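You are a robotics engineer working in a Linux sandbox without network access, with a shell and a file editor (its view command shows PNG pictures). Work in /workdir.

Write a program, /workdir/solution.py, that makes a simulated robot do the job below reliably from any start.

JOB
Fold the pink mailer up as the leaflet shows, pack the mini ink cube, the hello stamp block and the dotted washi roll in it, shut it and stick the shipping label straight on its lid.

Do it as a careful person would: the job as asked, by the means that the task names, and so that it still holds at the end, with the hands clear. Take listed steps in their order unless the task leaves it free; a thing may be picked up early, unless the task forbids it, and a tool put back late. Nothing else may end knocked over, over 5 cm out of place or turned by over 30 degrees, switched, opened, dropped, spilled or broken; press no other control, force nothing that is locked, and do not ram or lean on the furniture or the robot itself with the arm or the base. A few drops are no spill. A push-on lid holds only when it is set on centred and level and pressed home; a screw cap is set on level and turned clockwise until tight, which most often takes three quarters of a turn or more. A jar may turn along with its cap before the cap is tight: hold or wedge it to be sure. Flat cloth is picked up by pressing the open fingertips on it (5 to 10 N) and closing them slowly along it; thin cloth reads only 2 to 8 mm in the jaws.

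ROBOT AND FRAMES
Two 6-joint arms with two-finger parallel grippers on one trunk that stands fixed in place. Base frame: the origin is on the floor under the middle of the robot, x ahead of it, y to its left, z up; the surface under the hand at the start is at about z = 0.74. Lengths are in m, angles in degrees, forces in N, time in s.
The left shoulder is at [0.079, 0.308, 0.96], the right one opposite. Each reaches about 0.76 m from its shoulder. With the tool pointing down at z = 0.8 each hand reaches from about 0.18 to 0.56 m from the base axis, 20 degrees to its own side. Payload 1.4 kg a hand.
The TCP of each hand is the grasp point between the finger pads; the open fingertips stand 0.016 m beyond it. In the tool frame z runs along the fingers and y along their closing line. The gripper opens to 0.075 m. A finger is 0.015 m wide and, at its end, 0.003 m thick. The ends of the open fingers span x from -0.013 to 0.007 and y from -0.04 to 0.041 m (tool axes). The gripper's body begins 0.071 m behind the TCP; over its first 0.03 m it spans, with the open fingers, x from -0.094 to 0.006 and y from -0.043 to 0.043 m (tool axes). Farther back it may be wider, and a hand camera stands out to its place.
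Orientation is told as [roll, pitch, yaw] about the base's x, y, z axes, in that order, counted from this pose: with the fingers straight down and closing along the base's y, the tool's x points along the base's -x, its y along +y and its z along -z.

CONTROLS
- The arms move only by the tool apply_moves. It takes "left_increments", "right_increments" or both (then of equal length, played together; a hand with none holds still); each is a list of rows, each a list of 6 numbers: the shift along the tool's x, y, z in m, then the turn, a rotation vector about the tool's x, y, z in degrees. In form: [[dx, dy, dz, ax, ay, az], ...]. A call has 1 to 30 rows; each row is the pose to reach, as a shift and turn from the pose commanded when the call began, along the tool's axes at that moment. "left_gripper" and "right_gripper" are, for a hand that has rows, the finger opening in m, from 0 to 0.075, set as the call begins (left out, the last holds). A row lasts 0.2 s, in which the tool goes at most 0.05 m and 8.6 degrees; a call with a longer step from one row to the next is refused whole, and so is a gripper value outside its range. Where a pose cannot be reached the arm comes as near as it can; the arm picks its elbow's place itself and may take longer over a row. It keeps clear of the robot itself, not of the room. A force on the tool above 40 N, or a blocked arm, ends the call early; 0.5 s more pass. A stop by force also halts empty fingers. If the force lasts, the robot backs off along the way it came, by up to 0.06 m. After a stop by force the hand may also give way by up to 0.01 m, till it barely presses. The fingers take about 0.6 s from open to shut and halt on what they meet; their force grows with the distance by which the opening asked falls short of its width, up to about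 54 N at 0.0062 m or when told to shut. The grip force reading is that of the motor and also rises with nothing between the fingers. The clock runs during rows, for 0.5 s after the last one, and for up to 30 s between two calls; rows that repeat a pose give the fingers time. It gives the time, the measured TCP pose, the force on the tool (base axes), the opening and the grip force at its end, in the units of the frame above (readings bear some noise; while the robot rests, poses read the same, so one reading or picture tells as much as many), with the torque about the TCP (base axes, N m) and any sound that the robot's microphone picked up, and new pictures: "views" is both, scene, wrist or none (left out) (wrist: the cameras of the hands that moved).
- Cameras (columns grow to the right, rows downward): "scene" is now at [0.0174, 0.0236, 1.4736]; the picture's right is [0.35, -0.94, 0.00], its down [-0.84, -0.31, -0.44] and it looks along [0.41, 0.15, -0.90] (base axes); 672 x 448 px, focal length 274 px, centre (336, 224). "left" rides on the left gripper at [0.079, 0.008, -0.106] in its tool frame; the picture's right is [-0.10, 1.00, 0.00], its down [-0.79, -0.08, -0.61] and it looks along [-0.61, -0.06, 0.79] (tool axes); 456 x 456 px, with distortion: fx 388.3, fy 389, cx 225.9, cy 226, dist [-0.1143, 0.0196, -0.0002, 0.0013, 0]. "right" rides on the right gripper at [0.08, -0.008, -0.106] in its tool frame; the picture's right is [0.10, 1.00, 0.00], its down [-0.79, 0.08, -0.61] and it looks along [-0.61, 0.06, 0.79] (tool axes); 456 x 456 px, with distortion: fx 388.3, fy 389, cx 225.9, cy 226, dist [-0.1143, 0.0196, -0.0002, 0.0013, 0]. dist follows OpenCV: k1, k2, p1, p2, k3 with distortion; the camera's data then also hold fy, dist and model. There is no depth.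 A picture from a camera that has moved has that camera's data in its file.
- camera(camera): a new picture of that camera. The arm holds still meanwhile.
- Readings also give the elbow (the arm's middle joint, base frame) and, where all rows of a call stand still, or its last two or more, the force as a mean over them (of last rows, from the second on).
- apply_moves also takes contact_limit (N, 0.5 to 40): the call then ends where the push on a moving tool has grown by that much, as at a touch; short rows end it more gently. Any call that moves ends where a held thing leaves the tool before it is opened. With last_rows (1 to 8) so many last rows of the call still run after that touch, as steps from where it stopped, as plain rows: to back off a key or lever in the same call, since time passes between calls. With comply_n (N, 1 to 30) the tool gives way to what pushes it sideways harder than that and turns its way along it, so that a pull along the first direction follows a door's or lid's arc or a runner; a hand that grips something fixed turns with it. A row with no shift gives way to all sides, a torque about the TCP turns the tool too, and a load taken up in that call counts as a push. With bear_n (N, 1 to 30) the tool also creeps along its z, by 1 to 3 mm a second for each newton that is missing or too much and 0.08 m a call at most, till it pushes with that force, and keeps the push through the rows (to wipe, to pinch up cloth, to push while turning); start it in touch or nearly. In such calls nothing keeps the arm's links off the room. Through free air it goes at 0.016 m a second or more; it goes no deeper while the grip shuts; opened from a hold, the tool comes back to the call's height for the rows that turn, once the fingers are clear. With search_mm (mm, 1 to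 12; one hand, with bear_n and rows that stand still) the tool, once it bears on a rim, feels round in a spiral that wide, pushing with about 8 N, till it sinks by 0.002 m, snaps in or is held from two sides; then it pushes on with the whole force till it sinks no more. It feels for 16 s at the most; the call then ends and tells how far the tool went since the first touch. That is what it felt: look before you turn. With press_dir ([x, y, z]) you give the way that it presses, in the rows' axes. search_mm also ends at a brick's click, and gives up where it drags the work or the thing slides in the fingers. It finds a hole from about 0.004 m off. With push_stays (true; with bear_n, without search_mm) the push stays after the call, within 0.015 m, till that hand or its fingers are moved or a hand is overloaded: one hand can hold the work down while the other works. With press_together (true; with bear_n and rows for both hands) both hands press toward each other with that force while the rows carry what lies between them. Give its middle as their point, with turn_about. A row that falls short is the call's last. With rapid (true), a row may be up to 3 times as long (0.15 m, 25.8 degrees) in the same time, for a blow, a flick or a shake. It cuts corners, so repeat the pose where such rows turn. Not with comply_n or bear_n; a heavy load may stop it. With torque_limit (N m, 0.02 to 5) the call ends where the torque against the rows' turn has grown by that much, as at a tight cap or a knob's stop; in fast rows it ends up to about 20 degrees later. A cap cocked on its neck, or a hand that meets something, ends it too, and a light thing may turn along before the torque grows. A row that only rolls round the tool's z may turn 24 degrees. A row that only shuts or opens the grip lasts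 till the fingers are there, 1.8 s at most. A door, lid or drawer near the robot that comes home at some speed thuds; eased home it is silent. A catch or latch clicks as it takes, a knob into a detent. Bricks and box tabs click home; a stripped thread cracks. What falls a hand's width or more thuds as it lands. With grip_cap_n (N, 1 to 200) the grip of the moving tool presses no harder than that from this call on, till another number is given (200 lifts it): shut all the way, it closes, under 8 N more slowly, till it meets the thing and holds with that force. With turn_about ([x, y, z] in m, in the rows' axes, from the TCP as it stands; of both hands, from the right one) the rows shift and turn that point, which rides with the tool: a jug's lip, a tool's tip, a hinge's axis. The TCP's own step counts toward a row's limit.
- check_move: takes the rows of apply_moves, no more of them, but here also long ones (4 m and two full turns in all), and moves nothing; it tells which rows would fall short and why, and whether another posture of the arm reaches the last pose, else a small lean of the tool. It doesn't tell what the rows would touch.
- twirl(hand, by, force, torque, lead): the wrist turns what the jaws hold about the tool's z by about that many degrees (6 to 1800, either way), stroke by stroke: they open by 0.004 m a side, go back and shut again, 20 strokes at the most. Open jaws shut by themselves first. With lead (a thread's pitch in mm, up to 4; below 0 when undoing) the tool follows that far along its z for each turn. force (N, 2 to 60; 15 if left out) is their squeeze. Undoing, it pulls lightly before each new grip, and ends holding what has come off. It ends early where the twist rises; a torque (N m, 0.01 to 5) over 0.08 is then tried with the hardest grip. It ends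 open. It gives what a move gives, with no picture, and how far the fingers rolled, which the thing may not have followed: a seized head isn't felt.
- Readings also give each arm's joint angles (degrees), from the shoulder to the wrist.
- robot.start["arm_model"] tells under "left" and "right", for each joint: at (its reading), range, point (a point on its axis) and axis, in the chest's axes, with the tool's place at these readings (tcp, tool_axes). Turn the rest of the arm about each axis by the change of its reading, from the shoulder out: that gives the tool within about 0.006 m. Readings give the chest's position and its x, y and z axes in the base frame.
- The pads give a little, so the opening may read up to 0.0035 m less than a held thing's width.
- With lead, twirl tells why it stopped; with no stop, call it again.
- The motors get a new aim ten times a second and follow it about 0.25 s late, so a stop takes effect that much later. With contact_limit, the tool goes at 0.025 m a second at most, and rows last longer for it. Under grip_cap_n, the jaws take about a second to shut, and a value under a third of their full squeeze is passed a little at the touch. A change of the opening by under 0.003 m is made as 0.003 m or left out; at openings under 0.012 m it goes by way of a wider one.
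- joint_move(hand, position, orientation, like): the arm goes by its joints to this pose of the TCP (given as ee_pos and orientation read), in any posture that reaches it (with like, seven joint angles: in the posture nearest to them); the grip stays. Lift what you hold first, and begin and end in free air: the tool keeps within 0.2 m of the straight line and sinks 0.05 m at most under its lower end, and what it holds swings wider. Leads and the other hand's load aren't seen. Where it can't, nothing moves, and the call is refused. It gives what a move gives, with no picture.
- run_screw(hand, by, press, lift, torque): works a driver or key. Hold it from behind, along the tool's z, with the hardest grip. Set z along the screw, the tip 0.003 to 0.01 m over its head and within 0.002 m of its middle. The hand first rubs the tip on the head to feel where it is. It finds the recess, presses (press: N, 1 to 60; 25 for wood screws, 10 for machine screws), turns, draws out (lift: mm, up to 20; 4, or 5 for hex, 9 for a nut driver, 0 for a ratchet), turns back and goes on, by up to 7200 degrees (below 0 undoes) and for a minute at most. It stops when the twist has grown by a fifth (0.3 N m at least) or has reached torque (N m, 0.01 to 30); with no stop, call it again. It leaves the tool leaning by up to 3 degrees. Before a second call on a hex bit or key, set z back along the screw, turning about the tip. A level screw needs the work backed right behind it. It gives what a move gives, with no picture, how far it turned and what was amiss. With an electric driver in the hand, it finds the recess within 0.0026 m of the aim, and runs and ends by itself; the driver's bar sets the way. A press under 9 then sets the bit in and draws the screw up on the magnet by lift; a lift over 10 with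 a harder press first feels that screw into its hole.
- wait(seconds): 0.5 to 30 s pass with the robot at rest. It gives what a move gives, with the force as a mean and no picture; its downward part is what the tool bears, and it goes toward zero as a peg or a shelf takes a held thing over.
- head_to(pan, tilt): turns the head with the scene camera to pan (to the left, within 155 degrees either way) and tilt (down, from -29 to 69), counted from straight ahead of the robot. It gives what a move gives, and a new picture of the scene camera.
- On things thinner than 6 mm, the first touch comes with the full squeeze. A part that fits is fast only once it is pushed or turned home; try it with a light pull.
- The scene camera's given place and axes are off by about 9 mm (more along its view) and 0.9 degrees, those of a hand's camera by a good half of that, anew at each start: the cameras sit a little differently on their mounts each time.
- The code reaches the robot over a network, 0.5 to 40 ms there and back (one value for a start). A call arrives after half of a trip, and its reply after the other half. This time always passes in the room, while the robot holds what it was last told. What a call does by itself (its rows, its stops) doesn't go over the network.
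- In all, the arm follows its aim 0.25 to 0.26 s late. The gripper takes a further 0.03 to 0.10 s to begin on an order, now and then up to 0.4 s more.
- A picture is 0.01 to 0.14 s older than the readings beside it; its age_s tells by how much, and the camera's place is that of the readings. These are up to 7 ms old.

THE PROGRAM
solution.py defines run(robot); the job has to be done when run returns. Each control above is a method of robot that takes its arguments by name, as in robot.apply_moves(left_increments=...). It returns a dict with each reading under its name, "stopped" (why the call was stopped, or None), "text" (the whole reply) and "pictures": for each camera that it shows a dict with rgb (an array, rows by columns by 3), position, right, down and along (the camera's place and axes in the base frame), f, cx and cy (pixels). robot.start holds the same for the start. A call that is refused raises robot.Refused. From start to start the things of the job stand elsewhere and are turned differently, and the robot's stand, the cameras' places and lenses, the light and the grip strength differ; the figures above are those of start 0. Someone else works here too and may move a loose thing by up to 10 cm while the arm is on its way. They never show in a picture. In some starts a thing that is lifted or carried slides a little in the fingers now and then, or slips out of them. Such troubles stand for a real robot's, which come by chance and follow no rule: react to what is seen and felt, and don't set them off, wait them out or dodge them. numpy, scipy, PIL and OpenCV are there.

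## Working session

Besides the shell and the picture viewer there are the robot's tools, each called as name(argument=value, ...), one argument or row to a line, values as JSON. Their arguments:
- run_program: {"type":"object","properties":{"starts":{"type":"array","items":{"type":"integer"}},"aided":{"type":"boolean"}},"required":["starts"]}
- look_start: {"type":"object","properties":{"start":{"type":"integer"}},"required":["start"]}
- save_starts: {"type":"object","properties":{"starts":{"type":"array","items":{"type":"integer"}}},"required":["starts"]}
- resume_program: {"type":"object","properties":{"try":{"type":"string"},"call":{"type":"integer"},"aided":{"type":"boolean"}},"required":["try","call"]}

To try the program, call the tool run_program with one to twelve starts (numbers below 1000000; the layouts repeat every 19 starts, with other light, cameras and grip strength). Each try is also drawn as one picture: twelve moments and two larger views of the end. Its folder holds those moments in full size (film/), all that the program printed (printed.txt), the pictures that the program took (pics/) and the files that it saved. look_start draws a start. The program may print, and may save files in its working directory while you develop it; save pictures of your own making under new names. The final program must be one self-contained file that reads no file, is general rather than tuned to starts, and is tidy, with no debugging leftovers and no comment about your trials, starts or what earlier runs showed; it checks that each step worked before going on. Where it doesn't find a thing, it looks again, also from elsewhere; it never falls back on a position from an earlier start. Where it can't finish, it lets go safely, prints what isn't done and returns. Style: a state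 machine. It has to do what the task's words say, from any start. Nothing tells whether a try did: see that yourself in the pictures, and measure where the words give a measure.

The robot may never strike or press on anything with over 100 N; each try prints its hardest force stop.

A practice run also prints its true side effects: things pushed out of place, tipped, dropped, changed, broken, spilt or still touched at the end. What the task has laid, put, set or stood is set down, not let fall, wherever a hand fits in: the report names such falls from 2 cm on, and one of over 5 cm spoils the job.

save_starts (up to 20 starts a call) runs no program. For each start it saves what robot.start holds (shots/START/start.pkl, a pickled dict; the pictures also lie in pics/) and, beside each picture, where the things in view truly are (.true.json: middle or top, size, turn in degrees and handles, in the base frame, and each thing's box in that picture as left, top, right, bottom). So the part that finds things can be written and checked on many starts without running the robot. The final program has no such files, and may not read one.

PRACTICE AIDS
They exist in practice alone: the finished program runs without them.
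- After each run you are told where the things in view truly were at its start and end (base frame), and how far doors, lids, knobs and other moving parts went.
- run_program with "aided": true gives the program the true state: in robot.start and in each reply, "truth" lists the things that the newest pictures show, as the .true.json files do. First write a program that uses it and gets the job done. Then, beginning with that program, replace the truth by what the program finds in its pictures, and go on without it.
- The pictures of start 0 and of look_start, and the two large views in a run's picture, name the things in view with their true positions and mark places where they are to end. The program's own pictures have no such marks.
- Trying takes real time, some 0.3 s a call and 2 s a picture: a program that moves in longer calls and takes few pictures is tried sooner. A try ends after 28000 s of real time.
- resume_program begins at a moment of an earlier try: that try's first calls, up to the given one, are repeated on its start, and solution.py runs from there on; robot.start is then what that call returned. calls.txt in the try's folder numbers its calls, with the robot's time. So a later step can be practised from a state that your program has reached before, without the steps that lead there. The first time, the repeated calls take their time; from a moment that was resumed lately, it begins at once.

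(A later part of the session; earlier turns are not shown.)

```bash
cd /workdir && python - <<'E'
p='src/58_strokes.py'; s=open(p).read()
s=s.replace('''stance((-5, 150, 3), 90, (38, 90)), OPEN, 14)''','''stance((-12, 172, 3), 125, (38, 125)), 30, 14)''')
s=s.replace('''def hold_front_wall(hand, y):
    if hand.holds != "pinch":
        hand.approach(on_front_wall(y, 80), 34)
        hand.go(on_front_wall(y, 27))''','''def hold_front_wall(hand):
    if hand.holds != "pinch":
        hand.approach(on_front_wall(80), 34)
        hand.go(on_front_wall(33))''').replace('''def on_front_wall(y, z):
    return stance((-HALF_DEPTH, y, z)''','''def on_front_wall(z):
    return stance((-HALF_DEPTH, 45, z)''').replace('on_front_wall(45, 22)','on_front_wall(22)')
s=s.replace('''"lid": -10 * min(1.0, flap / 60)''','''"lid": -flap / 5.5''').replace('(55, 90), at=(6, 0, 0))\n\n    start','(50, 90), at=(6, 0, 0))\n\n    start').replace('np.arange(start + 5, 87, 5)','np.linspace(start, 83, 17)')
s=s.replace('def at_side_flap(spot, tilt=-2, gap=50):','def at_side_flap(spot, tilt=-2, gap=0):').replace('"""The inner of the open fingers\' tips at (y, z)."""','"""The fingertip that is nearer the middle at (y, z)."""').replace('hand.approach(at_side_flap((206, 40)), 50)','hand.approach(at_side_flap((204, 40)))')
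a=s.index('    poses, pushes = [], []\n    for outer, top'); b=s.index('def force_for')
s=s[:a]+'''    hand.go(at_side_flap((200, 12), 6))
    for gap, stages in ((0, ((0, 30, 5), (0, 38, 8), (3, 42, 10), (10, 48, 11), (20, 50, 11), (30, 50, 11), (40, 52, 11))),
                        (16, ((50, 54, 12),)), (33, ((60, 58, 12),)), (50, ((70, 62, 13), (78, 66, 13), (84, 72, 13)))):
        poses, pushes = [], []
        for outer, top, inner in stages:
            tilt, slope = np.interp(outer, (0, 10, 40, 80), (6, 10, 10, 0)), outer + top + inner
            tip, edge = on_side_flap(outer, top, inner, 31), on_side_flap(outer, top, inner, 52)
            poses.append(at_side_flap(tip if slope > 101 - tilt else edge - 21 * polar(101 - tilt), tilt, gap))
            lever = (tip if slope > 91 else edge) - (HALF_WIDTH, CARD / 2)
            pushes.append((0, *force_for(lever, lever - WALL * polar(outer), (80, 65))))
        hand.stroke(poses, pushes, 45, gap=gap)


'''+s[b:]
open(p,'w').write(s)
p='src/55_hand.py'; s=open(p).read()
s=s.replace('def stroke(self, poses, pushes, speed=60.0):','def stroke(self, poses, pushes, speed=60.0, **options):').replace('speed=1.5 * speed)','speed=1.5 * speed, **options)')
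open(p,'w').write(s)
p='src/60_job.py'; s=open(p).read()
s=s.replace('self.helper, 38)','self.helper)').replace('self.helper, 42)','self.helper)')
s=s.replace('spread_out(FINGER_SPOTS, plans))','spread_out(FINGER_SPOTS[:4 if angles.get("back", 0) > 10 else 6], plans))')
s=s.replace('''            self.park()
            drag(self.room, goal)
''','''            self.park()
            drag(self.room, goal)
            self.park()
''')
open(p,'w').write(s)
E
dev/build.py lib; cat > tmp/a.py <<'E'
import os; os.environ['UNTIL']='take_label'
from dry import *
j=dry(1); r=j.room; j.worker,j.helper=j.hands['right'],j.hands['left']; j.worker.let_go(); j.helper.stand_by(); pts=r.obstacles('right',r.label); st_=(-1,-10)
for p in [r.label.pose@label_grip((x,0,75+u),*st_) for x,u in((-40,30),(-32,4),(-10,80))]+[j.tracker.box@laying(st_,53,25),j.tracker.box@laying(st_,10,4,20)]:
    q,sp=j.body.joints_for('right',p); ch=j.body.chain('right',q); c=[clearance('right',ch,10,x[None]) for x in pts]; builtins.print(p[:3,3],sp,min(c),pts[np.argmin(c)],place(inverse(p),pts[np.argmin(c)]))
E
dev/py tmp/a.py
```

```text
1 teal[592 305 90 ] | other_ears/tuck_back_ear r-hh 3 12s
[ 406.  -313.7  105. ] 25.97358487391523 30.0 [ -75. -425.   85.] [ 152.6  382.8 -272.7]
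[ 414.  -313.6   79. ] 25.3678310992573 12.967990114184188 [ 429.8 -303.3   74. ] [-12.3  -9.   12.2]
[ 436.  -313.2  155. ] 37.51342335038569 30.0 [ -75. -425.   85.] [ 149.3  437.9 -254. ]
[355.4 -18.9 127.3] 47.89119383577345 3.214529288129249 [305.7 133.7 246.7] [-130.   -40.7 -146.5]
[313.2 -19.7  70.1] 48.061158307976996 2.9832455665952295 [309.1 -16.4  61.9] [-4.   8.3  3. ]
```

```bash
cd /workdir && python - <<'E'
p='src/55_hand.py'; s=open(p).read()
s=s.replace('stance((0, 200, 125), 90, (14, 90))','stance((0, 225, 125), 90, (20, 90))')
open(p,'w').write(s)
p='src/60_job.py'; s=open(p).read()
s=s.replace('''        for crease in ("top", "inner"):
            self.tracker.expect(f"{hand.name} {crease}", 90, 3)
''','''        for crease in ("top", "inner", "front ear", "back ear"):
            self.tracker.expect(f"{hand.name} {crease}", 90, 3)
        self.tracker.expect("back", 90, 3)
''')
open(p,'w').write(s)
E
dev/build.py lib; (ZONE=1 dev/py dev/dry.py 0 1 2 3 4 5 6 7 8 > tmp/d1 2>&1 &  OMP_NUM_THREADS=1 dev/py dev/dry.py 9 10 11 12 13 14 15 16 17 18 > tmp/d2 2>&1; wait); cat tmp/d1 tmp/d2 | cut -c1-620
```

```text
0 tan[ 492 371 -180 ] drag[350 112 0 ] !! wing: the left hand finds no free way | other_ears/tuck_back_ear r-hh 5, other_ears/tuck_back_ear r-feeder -1, other_ears/tuck_front_ear> r-feeder 5, side_wall/curl_side_flap r-feeder 6 12s
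1 teal[592 305 90 ] OK | other_ears/tuck_back_ear r-hh 6, take_label/move r-feeder 7 13s
2 purple[399 329 135 ] tan[ 418 413 -180 ] drag[346 80 0 ] !! press_label: the right hand cannot reach [378 77 62 ] | other_ears/tuck_back_ear r-feeder -2, other_ears/tuck_front_ear> r-feeder 4, side_wall/curl_side_flap r-feeder 5, take_label/move r-feeder 7 13s
3 drag[290 60 0 ] drag[350 60 0 ] OK | stand_back/hold_side_flap r-feeder 5, stand_back/bend_back_wall_over l-leaf -1, first_back_ear/tuck_back_ear> l-leaf -3, first_back_ear/tuck_back_ear l-leaf -15, stand_front/raise_front_wall> r-feeder 5, other_ears/tuck_back_ear r-leaf -8, other_ears/tuck_back_ear r-feeder 2, other_ears/tuck_front_ear> r-feeder 5, other_ears/tuck_front_ear r-feeder -6, take_label/move r-feeder 7 14s
4 tan[400 367 0 ] drag[342 96 0 ] !! press_label: the right hand finds no free way | other_ears/tuck_back_ear r-feeder -2, other_ears/tuck_front_ear> r-feeder 4, side_wall/curl_side_flap r-feeder 6, take_label/move r-feeder 7 12s
5 purple[391 222 135 ] teal[491 234 0 ] drag[334 -32 0 ] drag[350 -32 0 ] OK | other_ears/tuck_back_ear r-hh 1, other_ears/tuck_back_ear r-feeder 1, pack/carry l-plate 5, take_label/move r-feeder 7 15s
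6 purple[540 279 -15 ] drag[346 24 0 ] OK | other_ears/tuck_back_ear r-hh 7, other_ears/tuck_back_ear r-feeder 3, take_label/move r-feeder 7 13s
7 teal[506 280 90 ] tan[406 282 0 ] purple[487 353 -45 ] drag[302 20 0 ] drag[350 20 0 ] OK | stand_back/hold_side_flap r-feeder 4, first_back_ear/tuck_back_ear l-leaf 2, stand_front/raise_front_wall> r-feeder 4, other_ears/tuck_back_ear r-leaf -5, other_ears/tuck_back_ear r-hh 7, other_ears/tuck_back_ear r-feeder 2, other_ears/tuck_front_ear r-feeder -7, take_label/move r-feeder 7 16s
8 purple[ 516 236 -180 ] drag[338 -16 0 ] drag[350 -16 0 ] OK | other_ears/tuck_back_ear r-hh 4, other_ears/tuck_back_ear r-feeder 1, take_label/move r-feeder 7 14s
[(-180, 0), (-150, 45), (-120, 45), (-90, 138), (-60, 180), (-30, 219), (0, 219), (30, 121), (60, 133), (90, 144), (120, 162), (150, 179), (180, 189), (210, 122), (240, 0), (270, 0), (300, 0)]
9 tan[ 614 270 -180 ] teal[393 362 0 ] drag[350 4 0 ] OK | other_ears/tuck_back_ear r-hh 5, take_label/move r-feeder 7 15s
10 purple[ 293 -463 -75 ] tan[ 219 -423 -90 ] teal[ 233 -522 -180 ] drag[ 350 -116 0 ] !! wing: the right hand finds no free way | make_room/put_aside r-plate -3, raise_lid/swing_lid> r-leaf -13, raise_lid/swing_lid r-leaf -9, stand_back/bend_back_wall_over r-leaf -28, first_back_ear/tuck_back_ear> r-leaf -29, first_back_ear/tuck_back_ear r-leaf -28, stand_front/hold_side_flap> r-leaf -2, other_ears/tuck_back_ear l-hh 5, pack/carry r-plate 2, pack/pick> r-plate 1 12s
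11 !! make_room: there is no way to put the ink cube aside |  0s
12 teal[ 411 382 -180 ] purple[511 357 -30 ] drag[350 108 0 ] !! wing: the left hand finds no free way | other_ears/tuck_back_ear r-hh 6, other_ears/tuck_back_ear r-feeder 1, side_wall/curl_side_flap r-feeder 5 11s
13 teal[392 321 -90 ] purple[452 261 75 ] drag[294 8 0 ] drag[350 8 0 ] OK | stand_back/hold_side_flap r-feeder 6, stand_back/bend_back_wall_over l-leaf 4, first_back_ear/tuck_back_ear> l-leaf 1, first_back_ear/tuck_back_ear l-leaf -9, stand_front/raise_front_wall> r-feeder 6, other_ears/tuck_back_ear> r-leaf 2, other_ears/tuck_back_ear r-leaf -9, other_ears/tuck_back_ear r-hh 7, other_ears/tuck_back_ear r-feeder 1, other_ears/tuck_front_ear r-feeder -7, take_label/move r-feeder 7 16s
Traceback (most recent call last):
  File "/workdir/dev/dry.py", line 64, in <module>
    for a in sys.argv[1:]: v=list(map(int,a.split(','))); dry(v[0],v[1:] or (0,0,0))
                                                          ~~~^^^^^^^^^^^^^^^^^^^^^^^
  File "/workdir/dev/dry.py", line 18, in dry
    for t in room.items: x,y,a=L[THINGS[t.tint]]; t.pose=lying(x,y,a-90)
                               ~^^^^^^^^^^^^^^^^
KeyError: 'dotted washi roll'
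```

```bash
cd /workdir && echo "LAY[14].setdefault('dotted washi roll',(400,290,0))" >> dev/lay.py && cat > dev/opt2.py <<'E'
from lib import *; from lay import LAY
import builtins; print=builtins.print
M=np.diag([1.,-1,1,1])
class Fk: tracker=None
@functools.cache
def fixed(lay):
    L=LAY[lay]; r=Room(Fk); lab=lying(*L['shipping label']); r.mat=lying(*L['green project mat']) if 'green project mat' in L else lab@frame((-17,315,0)); r.label.pose=lab; r.furnish(); return r.fixed
def w(h,B,p): return B@(p if h=='left' else M@p@M)
def A(**k):
    full={abbr(n):n for n in CREASES}; return {full[n]:v for n,v in k.items()}
def up(ch): ch.pose[2,3]+=500; ch.points[:,2]+=500; return ch
class Scn:
    def __init__(s,h,lay,box,hold,g):
        s.h,s.B,s.fx,s.tag=h,lying(*box),fixed(lay)+500*EZ,f'{h[0]}{lay}'; o=OTHER[h]; s.hh=skin(arm_lumps(o,Chain(o,solve_arm(o,w(o,s.B,hold))[0]),g)[:-3],14)+500*EZ
def margins(p,g,card,S):
    planes,firsts,corners=hand_shape('left',g); loc=place(inverse(p),card); loc=loc[loc[:,2]<-24]
    R={'card':np.maximum.reduceat(loc@planes[:,:3].T+planes[:,3],firsts,axis=1).min(initial=30)+3,'mat':place(p,corners[16:])[:,2].min()}
    for s in S:
        q,room=solve_arm(s.h,w(s.h,s.B,p)); R[s.tag+'J%d'%(1+np.argmin(np.minimum(q-JOINT_RANGE[:,0],JOINT_RANGE[:,1]-q)))]=room+2
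        ch=up(Chain(s.h,q)); R[s.tag+'fix']=clearance(s.h,ch,g,s.fx); R[s.tag+'hh']=clearance(s.h,ch,g,s.hh)
    R['arm']=min(np.maximum(np.maximum(-(t:=(c:=place(s.B,card*(1,SIDE[s.h],1))+500*EZ-a)@unit(b-a)),t-norm(b-a)),norm(c-np.outer(t,unit(b-a)))-r).min() for a,b,r in arm_drums(s.h,ch)[:4])
    return R
def low(R,n=4): return ' '.join(f'{k}={v:.0f}' for k,v in sorted(R.items(),key=lambda t:t[1])[:n] if v<13)
def tune(tag,f,x0,steps,g,ang,S,pull=.15):
    card=card_points(folded(np.eye(4),ang)); card=np.vstack([card[card[:,2]>4],[(0,0,-300)]]); x0=vec(*x0); steps=vec(*steps); x=x0.copy()
    def sc(x): v=np.array(list(margins(f(*x),g,card,S).values())); return -2*np.log(np.exp(-v/2).sum()+np.exp(-12/2))-pull*np.abs((x-x0)/np.maximum(steps,1e-9)).sum()
    b=sc(x); rng=np.random.default_rng(0)
    for i in range(130):
        y=x+steps*rng.integers(-1,2,len(x))*rng.choice((1,1,2,4)); v=sc(y)
        if v>b: x,b=y,v
    print(tag,x0,low(margins(f(*x0),g,card,S)),'->',x,low(margins(f(*x),g,card,S)),flush=True)
CASES=[(3,(345,66,0)),(13,(345,20,0)),(0,(350,120,0)),(15,(350,-45,0)),(18,(400,35,0))]
PINCH=on_front_wall(33)
E
cat > tmp/a.py <<'E'
from opt2 import *
S=[Scn(h,l,b,PINCH,2) for l,b in CASES for h in HANDS]
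if sys.argv[1]=='a':
  for e,lean,tow,z in((-26,42,84,10),(0,42,84,10),(22,48,84,10),(45,50,84,12),(68,55,90,17),(85,60,102,22),(92,54,135,27),(105,45,155,27),(130,45,164,26),(160,45,184,25)):
    bk=88-np.interp(e,(105,130,160),(0,6,8))
    tune(f'be{e}',lambda c,l,t:stance(on('left back ear',(51.5+z,118,-6),back=bk,left_back_ear=e),c,(l,t)),(170,lean,tow),(4,2,4),0,A(back=bk,lbe=max(e,0),front=90,ro=90,rt=90,ri=90),S)
else:
  for e,lean,tow,z in((-22,36,118,12),(20,39,114,12),(60,42,110,12),(110,48,90,16),(135,49,85,18),(160,50,80,20)):
    tune(f'fe{e}',lambda c,l,t:stance(on('left front ear',(-51.5-z,118,-3-4*abs(sin(e))),front=89,left_front_ear=e),c,(l,t)),(90,lean,tow),(4,2,4),0,A(back=90,lbe=92,lfe=max(e,0),front=90,ro=90,rt=90,ri=90),S)
  for e,lean,tow in((-25,52,76),(0,52,76),(50,56,80),(90,58,105),(120,58,135),(160,58,165)):
    ld=6*cos(e)*(e>0)
    tune(f'w{e}',lambda c,l,t:stance(on('left wing',(151.6,108.9,-6),back=90,lid=ld,left_wing=e),c,(l,t)),(170,lean,tow),(4,2,4),0,A(back=90,lid=ld,lw=max(e,0),rw=90,front=90,ro=90,rt=90,ri=90,lo=90,lt=90,li=90,lbe=90,lfe=90),S)
E
export OMP_NUM_THREADS=1; sed -i 's/^PYTHONPATH/OMP_NUM_THREADS=1 OPENBLAS_NUM_THREADS=1 PYTHONPATH/' dev/py; (dev/py tmp/a.py a > tmp/d1 2>&1 & dev/py tmp/a.py b > tmp/d2 2>&1; wait); cat tmp/d1 tmp/d2 | sed -E 's/\. +/ /g; s/\.\]/]/g'
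```

```text
be-26 [170 42 84]  -> [170 42 84] 
be0 [170 42 84]  -> [170 42 84] 
be22 [170 48 84]  -> [170 48 84] 
be45 [170 50 84]  -> [170 50 84] 
be68 [170 55 90]  -> [170 55 90] 
be85 [170 60 102]  -> [170 60 102] 
be92 [170 54 135]  -> [170 54 135] 
be105 [170 45 155]  -> [170 45 159] 
be130 [170 45 164]  -> [170 45 164] 
be160 [170 45 184] l0hh=-2 l3hh=-0 r15hh=1 l13hh=3 -> [170 45 172] 
fe-22 [ 90 36 118] l3J3=10 l0J3=11 r15J3=13 -> [ 90 36 102] 
fe20 [ 90 39 114]  -> [ 94 39 110] 
fe60 [ 90 42 110] r13fix=2 r3fix=3 -> [102 42 110] 
fe110 [90 48 90] r3fix=10 -> [90 46 90] 
fe135 [90 49 85]  -> [90 49 85] 
fe160 [90 50 80] card=11 -> [86 50 72] 
w-25 [170 52 76] l0J4=8 l18J4=10 -> [170 52 84] 
w0 [170 52 76] l0J4=10 -> [170 52 84] 
w50 [170 56 80]  -> [170 56 80] 
w90 [170 58 105]  -> [170 58 105] 
w120 [170 58 135]  -> [170 58 135] 
w160 [170 58 165]  -> [170 58 165] 
```

```bash
cd /workdir && python - <<'E'
p='src/58_strokes.py'; s=open(p).read()
s=s.replace('(0, 42, 66, 10, 0), (22, 48, 70, 10, 0), (45, 50, 74, 12, 0)','(0, 42, 83, 10, 0), (22, 48, 84, 10, 0), (45, 50, 85, 12, 0)').replace('(160, 45, 184, 25, 8)','(160, 45, 173, 25, 8)')
s=s.replace('''        lean, towards, height = between(ear, (-20, 36, 118, 12), (60, 42, 110, 12), (110, 48, 90, 16), (160, 50, 80, 20))''','''        camera_side, lean, towards, height = between(
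            ear, (-20, 92, 36, 106, 12), (60, 104, 42, 110, 12), (110, 94, 46, 90, 16), (160, 88, 50, 76, 20))''').replace('left_front_ear=ear), 90, (lean','left_front_ear=ear), camera_side, (lean')
s=s.replace('(0, 52, 76), (50, 56, 80)','(0, 52, 82), (50, 56, 84)').replace('(-20, 60, 10))','(-5, 40, 10))')
open(p,'w').write(s)
p='src/60_job.py'; s=open(p).read()
s=s.replace('(10, -15, 35)','LEANS').replace('GRIP_ON_ITEMS = 14.0\n','GRIP_ON_ITEMS = 14.0\nLEANS = (10, -12, 35, -28)\n')
s=s.replace('(1, SIDE[hand.name], 1), 90)','(1, SIDE[hand.name], 1), 180, (18, 90))')
s=s.replace('[(45, 268), (215, 222)]','[(70, 240), (215, 212)]')
s=s.replace('245 - norm(middle','250 - norm(middle').replace('np.abs(y - room.mat[1, 3])','np.abs(y - room.mat[1, 3] - 10)')
open(p,'w').write(s)
p='dev/dry.py'; s=open(p).read()
s=s.replace("            for k,pts in P.items():","            if '>' not in names() and job.state not in('make_room','square_up','take_label') and names()not in('pick','put_aside'): REC.append((job.state+'/'+names(),h,[inverse(tr.box)@s.chain(h,q).pose for q in list(p)[::-4]],F.g[h]))\n            for k,pts in P.items():").replace('LOW=[]','LOW=[]; REC=[]').replace("pts+500*EZ),7)","pts+500*EZ),6)")
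open(p,'w').write(s)
E
dev/build.py lib; cat > tmp/a.py <<'E'
from dry import *; from opt2 import fixed,M,up
dry(1); fx=fixed(10)+500*EZ; mat=lying(*LAY[10]['shipping label'])@frame((-17,315,0))
def margins(plan,flip):
    B=lying(*plan); R={}
    for tag,h,P,g in REC:
        if 'label' in tag or 'pack' in tag: continue
        hh=OTHER[h] if flip else h
        for p in P:
            q,room=solve_arm(hh,B@(M@p@M if flip else p)); k=f'{tag.split("/")[1]} {hh[0]}'
            R[k+'J']=min(R.get(k+'J',99),room+2); R[k]=min(R.get(k,99),clearance(hh,up(Chain(hh,q)),g,fx))
    R['mat']=-(np.abs(place(inverse(mat)@B,FINGER_SPOTS)[:,:2])-MAT).max()+3
    return sorted(R.items(),key=lambda t:t[1])
for flip in(0,1):
    rng=np.random.default_rng(0); x=vec(360,-100,-5); b=margins(x,flip)
    for i in range(110):
        y=x+rng.normal(size=3)*(8,12,4); v=margins(y,flip)
        if v[0][1]>b[0][1]: x,b=y,v
    builtins.print(flip,x,[(k,round(v)) for k,v in b[:7]])
E
(dev/py tmp/a.py > tmp/d1 2>&1 &  dev/py dev/dry.py 0 3 4 11 12 14 15 16 17 18 > tmp/d2 2>&1; wait); cat tmp/d1 tmp/d2 | cut -c1-520
```

```text
1 teal[592 305 90 ] OK |  12s
0 [ 318.1 -118.7   -0.2] [('pry_lid lJ', -6), ('mat', -6), ('tuck_back_ear r', -5), ('stand_front_ear l', -2), ('pry_front_ear l', -1), ('roll_side_wall r', -1), ('roll_side_wall l', 1)]
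1 [359.7 -56.5 -13.5] [('mat', 0), ('bend_back_wall_over r', 1), ('stand_front_ear r', 3), ('fold_wing lJ', 6), ('pry_front_ear r', 6), ('lift_front_wall r', 10), ('fold_tuck_flap rJ', 12)]
0 tan[ 492 371 -180 ] drag[350 116 0 ] OK | other_ears/tuck_back_ear r-feeder 2 13s
3 drag[290 68 0 ] drag[350 68 0 ] OK | stand_back/bend_back_wall_over l-leaf -2, other_ears/tuck_back_ear r-feeder 6, other_ears/tuck_front_ear r-feeder 1 14s
4 tan[400 379 0 ] drag[342 100 0 ] OK | other_ears/tuck_back_ear r-feeder 1 13s
11 teal[395 294 90 ] tan[474 267 0 ] drag[346 16 0 ] OK |  13s
12 teal[ 391 395 -180 ] purple[511 357 -30 ] drag[350 112 0 ] OK | other_ears/tuck_back_ear r-feeder 5 13s
14 teal[343 236 -90 ] drag[350 -44 0 ] OK |  13s
15 tan[ 389 240 -180 ] purple[448 191 -15 ] drag[346 -48 0 ] OK |  15s
16 purple[520 283 -75 ] teal[401 323 90 ] drag[350 44 0 ] OK |  14s
17 drag[338 80 0 ] drag[350 80 0 ] OK | other_ears/tuck_back_ear r-feeder -1 14s
18 tan[589 284 0 ] teal[ 489 284 -180 ] drag[398 28 0 ] OK | raise_lid/pry_lid l-room 2 13s
```

```bash
cd /workdir && python - <<'E'
p='src/58_strokes.py'; s=open(p).read()
s=s.replace('''    hand.go(*map(pose, range(150, 59, -10)))
''','''    hand.go(*map(pose, range(150, 9, -10)), shifted(pose(0), way_in), speed=80)
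''').replace('    hand.by(-10, 50, 40)\n','').replace('    hand.by(0, 50, 40)\n','').replace('    hand.by(-10, 50, 10)\n','')
s=s.replace('(-20, 92, 36, 106, 12), (60, 104, 42, 110, 12)','(-20, 98, 36, 108, 12), (60, 106, 42, 110, 12)')
open(p,'w').write(s)
p='src/60_job.py'; s=open(p).read()
a=s.index('FINGER_SPOTS ='); b=s.index('def in_slot')
s=s[:a]+'''FINGER_SPOTS = np.array([(-28, 204, 0), (-28, -204, 0), (-76, 135, 0), (214, 76, 0)])  # where fingers touch the mat
NEAREST_SPOTS = lattice([-170], (-140, 140), [0])  # how near the robot the hands come
FARTHEST_SPOTS = lattice([250], (-215, 215), [130])  # how far the wrists swing out behind the mailer


def work_place(room, angles):
    """Where the mailer should lie with such folds. That is where it lies now, if it does well enough there."""
    bulk = np.vstack([card_points(folded(np.eye(4), angles), ["flap"])[::3], FARTHEST_SPOTS])
    fingers = FINGER_SPOTS[:3 if angles.get("back", 0) > 10 else 4] * (1, SIDE[leading_hand(room)], 1)
    _, mat_y, mat_yaw = plan_of(room.mat)

    def worth(plans):
        x, y, yaw = plans.T
        ahead, aside, up = place(inverse(room.mat), spread_out(bulk, plans)).T
        middle = place(inverse(room.label.pose), spread_out(BLANK_MIDDLE[None, :3, 3], plans))[:, 0]
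        lacks = [np.minimum(ahead - LEAFLET_SLOPE * up - LEAFLET_FOOT, 250 - np.abs(aside)).max(axis=0) + 14,
                 (np.abs(place(inverse(room.mat), spread_out(fingers, plans))[..., :2]) - MAT).max(axis=(1, 2)) + 10,
                 250 - norm(middle - np.clip(middle, *np.transpose(FEEDER))),
                 (178 - spread_out(NEAREST_SPOTS, plans)[..., 0].min(axis=1)) / 2]
        return -(4 * np.maximum(lacks, 0).sum(axis=0) + 0.6 * np.abs(x - 355) + 2 * np.abs(wrap(yaw - mat_yaw / 4))
                 + 0.2 * np.abs(y - mat_y - 10) + 0.5 * np.maximum(np.abs(y) - 70, 0))

    now = plan_of(room.tracker.box)
    best = best_plan(worth, vec(350, 0, mat_yaw / 4), 160, 4, 0, 1)
    return lying(*(now if np.diff(worth(np.array([now, best])))[0] < 18 else best))


def leading_hand(room):
    """The hand that begins the folding: the left one, unless the mat lies far to the right."""
    return "left" if room.mat[1, 3] > -110 else "right"


'''+s[b:]
s=s.replace('''        if box[1, 3] < -75:
            self.worker, self.helper = self.hands["right"], self.hands["left"]
''','''        if self.worker.name != leading_hand(room):
            self.swap_roles()
''')
open(p,'w').write(s)
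E
dev/build.py lib; cat > tmp/a.py <<'E'
from opt2 import *
S=[Scn('left',l,b,stance((-12, 172, 3), 125, (38, 125)),30) for l,b in [(3,(352,68,0))]+CASES[1:]]+[Scn('right',10,(372,-62,-11),stance((-12, 172, 3), 125, (38, 125)),30)]
for a,lean,depth,tow in((25,56,9,130),(35,56,8,128),(47,55,6,115),(60,55,5,102),(72,55,3,95),(85,54,1,88),(105,47,0,87),(125,40,0,86)):
    tune(f'b{a}',lambda c,l,t:stance(on("lid", (HALF_DEPTH + 168, 52, -depth), back=a), c, (l,t), at=(6, 0, 0)),(180,lean,tow),(0,2,4),0,A(back=a+2,front=38,lfe=90),S)
card=np.array([(0,0,-300.)])
for a in(135,120,100,90,80): print(a,low(margins(behind_lid(a,44,40,(140-a)/2),0,card,S)),'|',low(margins(shifted(behind_lid(a,44,40,(140-a)/2),(8,110,0)),0,card,S)))
E
(dev/py tmp/a.py > tmp/d1 2>&1 &  dev/py dev/dry.py 10 3 17 > tmp/d2 2>&1; wait); cat tmp/d1 tmp/d2 | cut -c1-620| sed -E 's/\. +/ /g; s/\.\]/]/g'
```

```text
b25 [180 56 130] l3fix=10 card=11 -> [180 42 154] 
b35 [180 56 128]  -> [180 52 128] 
b47 [180 55 115]  -> [180 55 115] 
b60 [180 55 102]  -> [180 55 102] 
b72 [180 55 95]  -> [180 55 95] 
b85 [180 54 88]  -> [180 54 88] 
b105 [180 47 87]  -> [180 47 87] 
b125 [180 40 86]  -> [180 40 86] 
135  | 
120  | 
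100  | r10fix=5
90  | r10fix=-7 l3fix=5
80  | r10fix=-14 l3fix=-4 l13fix=10
10 purple[ 293 -463 -75 ] tan[ 219 -423 -90 ] teal[ 233 -522 -180 ] drag[374 -68 -11 ] !! take_label: the label is out of reach | make_room/put_aside r-plate -3, raise_lid/swing_lid> r-leaf -8, raise_lid/swing_lid r-leaf -3, stand_back/bend_back_wall_over r-leaf -18, first_back_ear/tuck_back_ear> r-leaf -3, pack/carry r-plate -1, pack/pick> r-plate 1 13s
3 drag[290 68 0 ] drag[354 68 0 ] OK | stand_back/bend_back_wall_over l-leaf -5, other_ears/tuck_front_ear r-feeder -1 14s
17 drag[338 80 0 ] drag[354 80 0 ] OK |  14s
```

```bash
cd /workdir && cat > tmp/a.py <<'E'
from opt2 import *
lab=lying(*LAY[10]['shipping label']); fx=fixed(10); B=lying(374,-68,-11)
def m(p,g=10):
    q,r=solve_arm('right',p); return '%3.0f/%3.0f'%(r,clearance('right',Chain('right',q),g,fx))
for side in(1,-1):
  for h in(-20,0,20,35):
    print(side,h,'|',' | '.join(' '.join(m(lab@label_grip((x,0,75+u),side,h,p),20) for x,u in((-38,25),(-32,3),(-10,80))) for p in(50,60,68)),'| lay',*[m(B@label_grip((-35,-20,70),side,h,p)) for p in(50,60,68)])
S=[Scn('right',3,(354,68,0),PINCH,2)]; card=np.array([(0,0,-300.)])
for ear in(-20,20,50,60,70,80,90,110):
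    c,l,t,z=between(ear, (-20, 98, 36, 108, 12), (60, 106, 42, 110, 12), (110, 94, 46, 90, 16), (160, 88, 50, 76, 20))
    p=stance(on("left front ear",(-HALF_DEPTH - z, EAR_HINGE + 38, -3 - 4 * abs(sin(ear))), front=89, left_front_ear=ear),c,(l,t)); print(ear,low(margins(p,0,card,S)),'|',low(margins(shifted(p,(0,18,0)),0,card,S)))
E
dev/py tmp/a.py
```

```text
1 -20 |   0/-11   3/-12  12/ 22 |  11/ -6  10/-10  23/ 30 |  16/ -3  12/ -7  28/ 30 | lay -52/ 30 -45/ 30 -39/ 30
1 0 |   5/ -6   7/-10  13/ 30 |  12/  2  14/ -8  20/ 30 |  19/  9  20/  0  26/ 30 | lay -29/ 30 -27/ 30 -24/ 30
1 20 |  10/  1  12/  5  17/ 30 |  15/  9  17/  9  20/ 30 |  20/ 12  21/  8  19/ 30 | lay -11/ 30 -12/ 30 -12/ 30
1 35 |  15/ 16  16/ 10   7/ 30 |  17/ 19  19/  8   8/ 30 |  18/ 20  22/  7   8/ 30 | lay  -2/ 30  -4/ 30  -6/ 30
-1 -20 | -61/-13 -53/-16 -29/  6 | -40/-13 -34/-13 -18/ 14 | -27/-10 -23/-10 -11/ 19 | lay  36/ 30  33/ 30  29/ 30
-1 0 | -44/-11 -47/-13 -62/ 25 | -61/ -9 -60/-13 -48/ 30 | -51/ -7 -48/-10 -37/ 30 | lay  51/ 30  57/ 30  56/ 30
-1 20 | -35/-10 -37/-13 -45/ 30 | -49/ -5 -51/-10 -59/ 30 | -60/  1 -62/ -8 -55/ 30 | lay  30/ 30  36/ 30  41/ 30
-1 35 | -31/ -8 -33/-13 -37/ 30 | -44/  2 -45/ -5 -50/ 30 | -54/ 10 -55/  1 -60/ 30 | lay  17/ 30  23/ 30  28/ 30
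-20  | 
20  | 
50  | 
60  | 
70 r3fix=9 | r3fix=5
80 r3fix=-0 | r3fix=-5
90 r3fix=5 | r3fix=-7
110  | r3fix=3
```

```bash
cd /workdir && python - <<'E'
p='src/58_strokes.py'; s=open(p).read()
s=s.replace('(60, 106, 42, 110, 12), (110, 94, 46, 90, 16), (160, 88, 50, 76, 20))','(60, 106, 42, 110, 12), (85, 108, 43, 104, 14), (120, 94, 46, 90, 16),\n            (160, 88, 50, 76, 20))')
s=s.replace('''    hand.go(*map(near_crease, range(140, 79, -10)))
    hand.by(8, 110, 0)
    hand.by(0, 0, 20)
''','''    hand.go(*map(near_crease, range(140, 109, -10)))
    hand.by(16, 0, 0)
    hand.by(0, 110, 0)
''')
open(p,'w').write(s)
p='src/60_job.py'; s=open(p).read()
a=s.index('def way_into_box'); b=s.index('def pick(')
s=s[:a]+'''def can_carry(room, hand, item, stops, points):
    return room.allows(hand, in_steps({hand: stops}, 40, 20)[hand], 2 * item.half[1], points, 8)


def hand_beside(box, spot):
    return "left" if place(inverse(box), spot)[1] > 0 else "right"


def way_into_box(box, hand, item):
    """The hand's poses that bring a held item from beside the mailer to just above its place in it."""
    x, y, _ = item.berth[:3, 3]
    stops = [(x - 6, 175 * SIDE[hand], 28), (x - 6, 125 * SIDE[hand], 70), (x - 6, y, 70), (x - 2, y, 26), (x, y, 23),
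             (x, y, CARD + 4)]
    return [box @ frame(stop) @ item.grasp(0, item.lean) for stop in stops]


def packing_grasp(room, hand, item, pose, box, points):
    """A grasp with which an item that has this pose can go straight into the mailer, or None."""
    for grasp in grasps(room, hand, item, pose, [item.lean], points):
        if can_carry(room, hand, item, [shifted(pose @ item.grasp(*grasp), 28 * EZ), way_into_box(box, hand, item)[0]], points):
            return grasp
    return None


def parking(room, item, box, for_folding):
    """A hand, a grasp and a free pose to which they can bring an item, best one fit to pack it from."""
    others = [thing for thing in room.items if thing is not item]
    card = card_points(room.tracker.panels())
    spots = [spot for spot in place(room.mat, lattice(range(-170, 171, 20), range(-372, 373, 12), [0]))
             if not (for_folding and in_the_way(item, spot + 8 * unit(box[:3, 3] - spot), box))
             and norm(card - spot).min() > item.radius + 15
             and all(norm(spot - thing.pose[:3, 3]) > item.radius + thing.radius + 22 for thing in others)]
    spots.sort(key=lambda spot: norm(spot - item.pose[:3, 3]) + 2 * max(0, 400 - spot[0]))
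    points = {hand: room.obstacles(hand, item) for hand in HANDS}
    picks = {hand: list(grasps(room, hand, item, item.pose, LEANS, points[hand])) for hand in HANDS}
    for packable, spot, yaw in itertools.product((True, False), spots[:120:3], (0, -45, 45, 90)[:1 + item.symmetry // 60]):
        pose, hand = lying(*spot[:2], yaw), hand_beside(box, spot)
        if not picks[hand] or packable and not packing_grasp(room, hand, item, pose, box, points[hand]):
            continue
        for (side, lean), pick in itertools.product(grasps(room, hand, item, pose, LEANS, points[hand]), picks[hand]):
            stops = [shifted(stop, 25 * EZ) for stop in (item.pose @ item.grasp(*pick), pose @ item.grasp(side, lean))]
            if pick[1] == lean and apart(*stops)[1] < 120 and can_carry(room, hand, item, stops, points[hand]):
                return hand, pick, pose @ lying(0, 0, side - pick[0])
    raise Trouble(f"there is no way to put the {item.name} aside")


'''+s[b:]
s=s.replace('''def put_aside(room, item, box):
    hand, grasp, pose = parking(room, item, box)''','''def put_aside(room, item, box, for_folding):
    hand, grasp, pose = parking(room, item, box, for_folding)''').replace('put_aside(room, item, box)\n','put_aside(room, item, box, for_folding=True)\n')
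a=s.index('        item = loose[0]'); b=s.index('        put_down(room, self.tracker.box')
s=s[:a]+'''        item, box = loose[0], self.tracker.box
        hand = hand_beside(box, item.pose[:3, 3])
        grasp = packing_grasp(room, hand, item, item.pose, box, room.obstacles(hand, item))
        if not grasp:
            put_aside(room, item, box, for_folding=False)
            return "pack"
        pick(room, hand, item, grasp)
        carry(room, shifted(self.body.goal(hand), 20 * EZ), *way_into_box(box, hand, item)[:2])
        room.look([hand])
        carry(room, *way_into_box(self.tracker.box, hand, item)[2:], speed=50)
'''+s[b:]
s=s.replace('for heading in (10, 0, 20, -10, 30, -20)','for heading in (10, 0, 20, -10, -20, -35, -48)')
open(p,'w').write(s)
E
dev/build.py dev fail=1
```

```text
(no output)
```

run_program(
  starts=[1],
  aided=true,
)

```text
start 1: the program ran to its end; ended at 126 s after 83 calls; force stops 0; side effects: km box is still touched; picture: runs/067_start1/film.png
truly, at the start (base frame, m): pink mailer middle [0.352, 0.001, 0.75], turned -89.0 degrees; mini ink cube middle [0.571, 0.204, 0.758], turned 100.0 degrees; pink mailer inside top [0.356, 0.001, 0.752], turned -89.0 degrees; hello stamp block middle [0.514, 0.273, 0.758], turned 81.0 degrees; dotted washi roll middle [0.395, 0.386, 0.757], turned 137.0 degrees; shipping label middle [0.446, -0.313, 0.824], turned -89.0 degrees; pink mailer right front ear middle [0.277, -0.102, 0.75], turned to -0.0 degrees (shut 90.0, open 0.0); pink mailer front wall middle [0.274, 0.0, 0.75], turned to 0.0 degrees (shut 90.0, open 0.0); pink mailer right outer wall middle [0.353, -0.109, 0.75], turned to 0.0 degrees (shut 90.0, open 0.0); pink mailer right wall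 top middle [0.354, -0.139, 0.75], turned to -0.0 degrees (shut 90.0, open 0.0); pink mailer right inner wall middle [0.354, -0.168, 0.75], turned to -0.0 degrees (shut 90.0, open 0.0); pink mailer right back ear middle [0.43, -0.1, 0.75], turned to 0.0 degrees (shut 90.0, open 0.0); pink mailer left front ear middle [0.274, 0.102, 0.75], turned to -0.0 degrees (shut 90.0, open 0.0); pink mailer back wall middle [0.43, 0.002, 0.75], turned to -0.0 degrees (shut 90.0, open 0.0); green project mat middle [0.427, 0.002, 0.744], turned -89.0 degrees; pink mailer left inner wall middle [0.35, 0.17, 0.75], turned to -0.0 degrees (shut 90.0, open 0.0)
truly, at the end (base frame, m): pink mailer middle [0.352, 0.001, 0.75], turned -90.0 degrees; mini ink cube middle [0.593, 0.261, 0.758], turned 90.0 degrees; pink mailer inside top [0.356, 0.001, 0.752], turned -90.0 degrees; hello stamp block middle [0.514, 0.273, 0.758], turned 81.0 degrees; dotted washi roll middle [0.395, 0.386, 0.757], turned 137.0 degrees; shipping label middle [0.446, -0.313, 0.824], turned -89.0 degrees; pink mailer right outer wall middle [0.353, -0.109, 0.751], turned to 0.1 degrees (shut 90.0, open 0.0); pink mailer right wall top middle [0.353, -0.139, 0.751], turned to -0.0 degrees (shut 90.0, open 0.0); pink mailer right front ear middle [0.276, -0.102, 0.751], turned to 0.0 degrees (shut 90.0, open 0.0); pink mailer right back ear middle [0.43, -0.101, 0.751], turned to 0.0 degrees (shut 90.0, open 0.0); green project mat middle [0.427, 0.002, 0.744], turned -89.0 degrees; pink mailer front wall middle [0.275, 0.0, 0.75], turned to 0.0 degrees (shut 90.0, open 0.0); pink mailer back wall middle [0.431, 0.001, 0.751], turned to 0.2 degrees (shut 90.0, open 0.0); pink mailer right inner wall middle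 [0.353, -0.168, 0.751], turned to -0.0 degrees (shut 90.0, open 0.0); pink mailer left lid wing middle [0.507, 0.093, 0.751], turned to 0.1 degrees (shut 90.0, open 0.0); pink mailer tuck flap middle [0.58, 0.002, 0.751], turned to 0.0 degrees (shut 90.0, open 0.0)
truly, parts that move: pink mailer right front ear turns from 90 (shut) to 0 (open) degrees: -0 at the start, -0 to -0 on the way, 0 at the end; pink mailer front wall turns from 90 (shut) to 0 (open) degrees: 0 at the start, 0 to 0 on the way, 0 at the end; pink mailer right outer wall turns from 90 (shut) to 0 (open) degrees: 0 at the start, 0 to 0.1 on the way, 0.1 at the end; pink mailer right wall top turns from 90 (shut) to 0 (open) degrees: -0 at the start, -0 to -0 on the way, -0 at the end; pink mailer right inner wall turns from 90 (shut) to 0 (open) degrees: -0 at the start, -0 to -0 on the way, -0 at the end; pink mailer right back ear turns from 90 (shut) to 0 (open) degrees: 0 at the start, 0 to 0 on the way, 0 at the end; pink mailer left front ear turns from 90 (shut) to 0 (open) degrees: -0 at the start, -0 to -0 on the way, -0 at the end; pink mailer back wall turns from 90 (shut) to 0 (open) degrees: -0 at the start, -0 to 0.2 on the way, 0.2 at the end
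raise_lid: the lid did not come off the mat
```

```bash
cd /workdir; dev/lg
```

```text
0 survey;5 calibrate;36 make_room;58 make_room;58 square_up;58 raise_lid;!! raise_lid: the lid did not come off the mat;82 END raise_lid;

[83] end  front:0 back:0 flap:0 lw:0 ro:0 rfe:0 rbe:0 :T352,1,0 teal:593,261,9,90 tan:514,273,9,81 purple:395,386,8,137 white:446,-313,75,-89
```

```bash
cd /workdir && wc -l src/*.py && dev/lg 67 && W=220 dev/lg 67 58 83
```

```text
   233 src/10_geometry.py
   119 src/20_mailer.py
   182 src/30_vision.py
   108 src/35_things.py
   233 src/40_tracker.py
   225 src/50_motion.py
   219 src/55_hand.py
   331 src/58_strokes.py
   559 src/60_job.py
  2209 total
0 survey;5 calibrate;36 make_room;58 make_room;58 square_up;58 raise_lid;!! raise_lid: the lid did not come off the mat;82 END raise_lid;

[83] end  front:0 back:0 flap:0 lw:0 ro:0 rfe:0 rbe:0 :T352,1,0 teal:593,261,9,90 tan:514,273,9,81 purple:395,386,8,137 white:446,-313,75,-89
[58] find teal l [596.3 258.8  -0.1] (array([593., 261.,   9.]), 90.0, 0)
== 58 make_room left f0 t=97.1
== 58 square_up left f0 t=97.1
== 58 raise_lid left f0 t=97.1
[59] travel/travel r[1 -42 219] e[1.5 -0.2 -0.9] F[-0 -0 1] g56.0 
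[60] travel/travel r[-1 -43 24] e[-1.2 -1 -1.3] F[0 -0 1] g56.0 
[62] look rs box [351.6   0.9   0.4] T352,1,1 agr 0.92 126/298 
[63] hold_floor/press_on r[-1 -43 7] e[-0.9 -1.4 -0.7] F[0 0 -0] g56.0 
[64] settle/settle r[-1 -43 6] e[-1.5 -1.2 -1.9] F[0 -0 1] g56.0 back:0 rfe:0
[65] settle/settle r[1 -40 8] e[0.6 1.7 0.4] F[-0 -1 0] g56.0 
[66] settle/settle r[-0 -42 7] e[-0.3 0.2 -0.9] F[-0 -0 1] g56.0 
[67] hold_floor/press_on r[-1 -42 6] e[-0.8 -0.2 2.9] F[1 1 -5] g56.0 
[68] hold_floor/press_on r[-4 -42 4] e[-4 -0.5 0.7] F[1 1 -24] g56.0 
[70] travel/travel l[220 46 27] e[-0.3 0.3 1.3] F[0 0 -0] g59.8 
[72] look ls box [351.6   1.    0.3] T352,1,1 agr 0.98 71/246 
[73] raise_lid/pry_lid l[220 45 8] e[0.4 0.7 1.6] F[0 -0 -0] g59.8 
[74] raise_lid/pry_lid l[219 44 6] e[-1.1 3 0.7] F[0 -1 -2] g59.8 
[75] raise_lid/pry_lid l[218 36 8] e[-2.2 -2 2.4] F[1 -5 -2] g59.8 flap:0 lw:0 :T352,1,0
[76] raise_lid/pry_lid l[159 -6 144] e[-5.3 -43.7 15.3] F[0 0 0] g59.8 
[78] raise_lid/pry_lid l[209 48 58] e[-0.7 0.3 -3.1] F[-0 -0 1] g59.8 
[79] raise_lid/pry_lid l[208 58 96] e[-2.1 0.4 -5.2] F[-0 0 1] g59.8 
[82] look lrs box [352.2   0.6  -0.1] T352,1,0 agr 0.93 69/88/273 lt=-1 li=-1
!! raise_lid: the lid did not come off the mat
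== 82 END raise_lid t=125.9
[83] end  front:0 back:0 flap:0 lw:0 ro:0 rfe:0 rbe:0 :T352,1,0 teal:593,261,9,90 tan:514,273,9,81 purple:395,386,8,137 white:446,-313,75,-89
```

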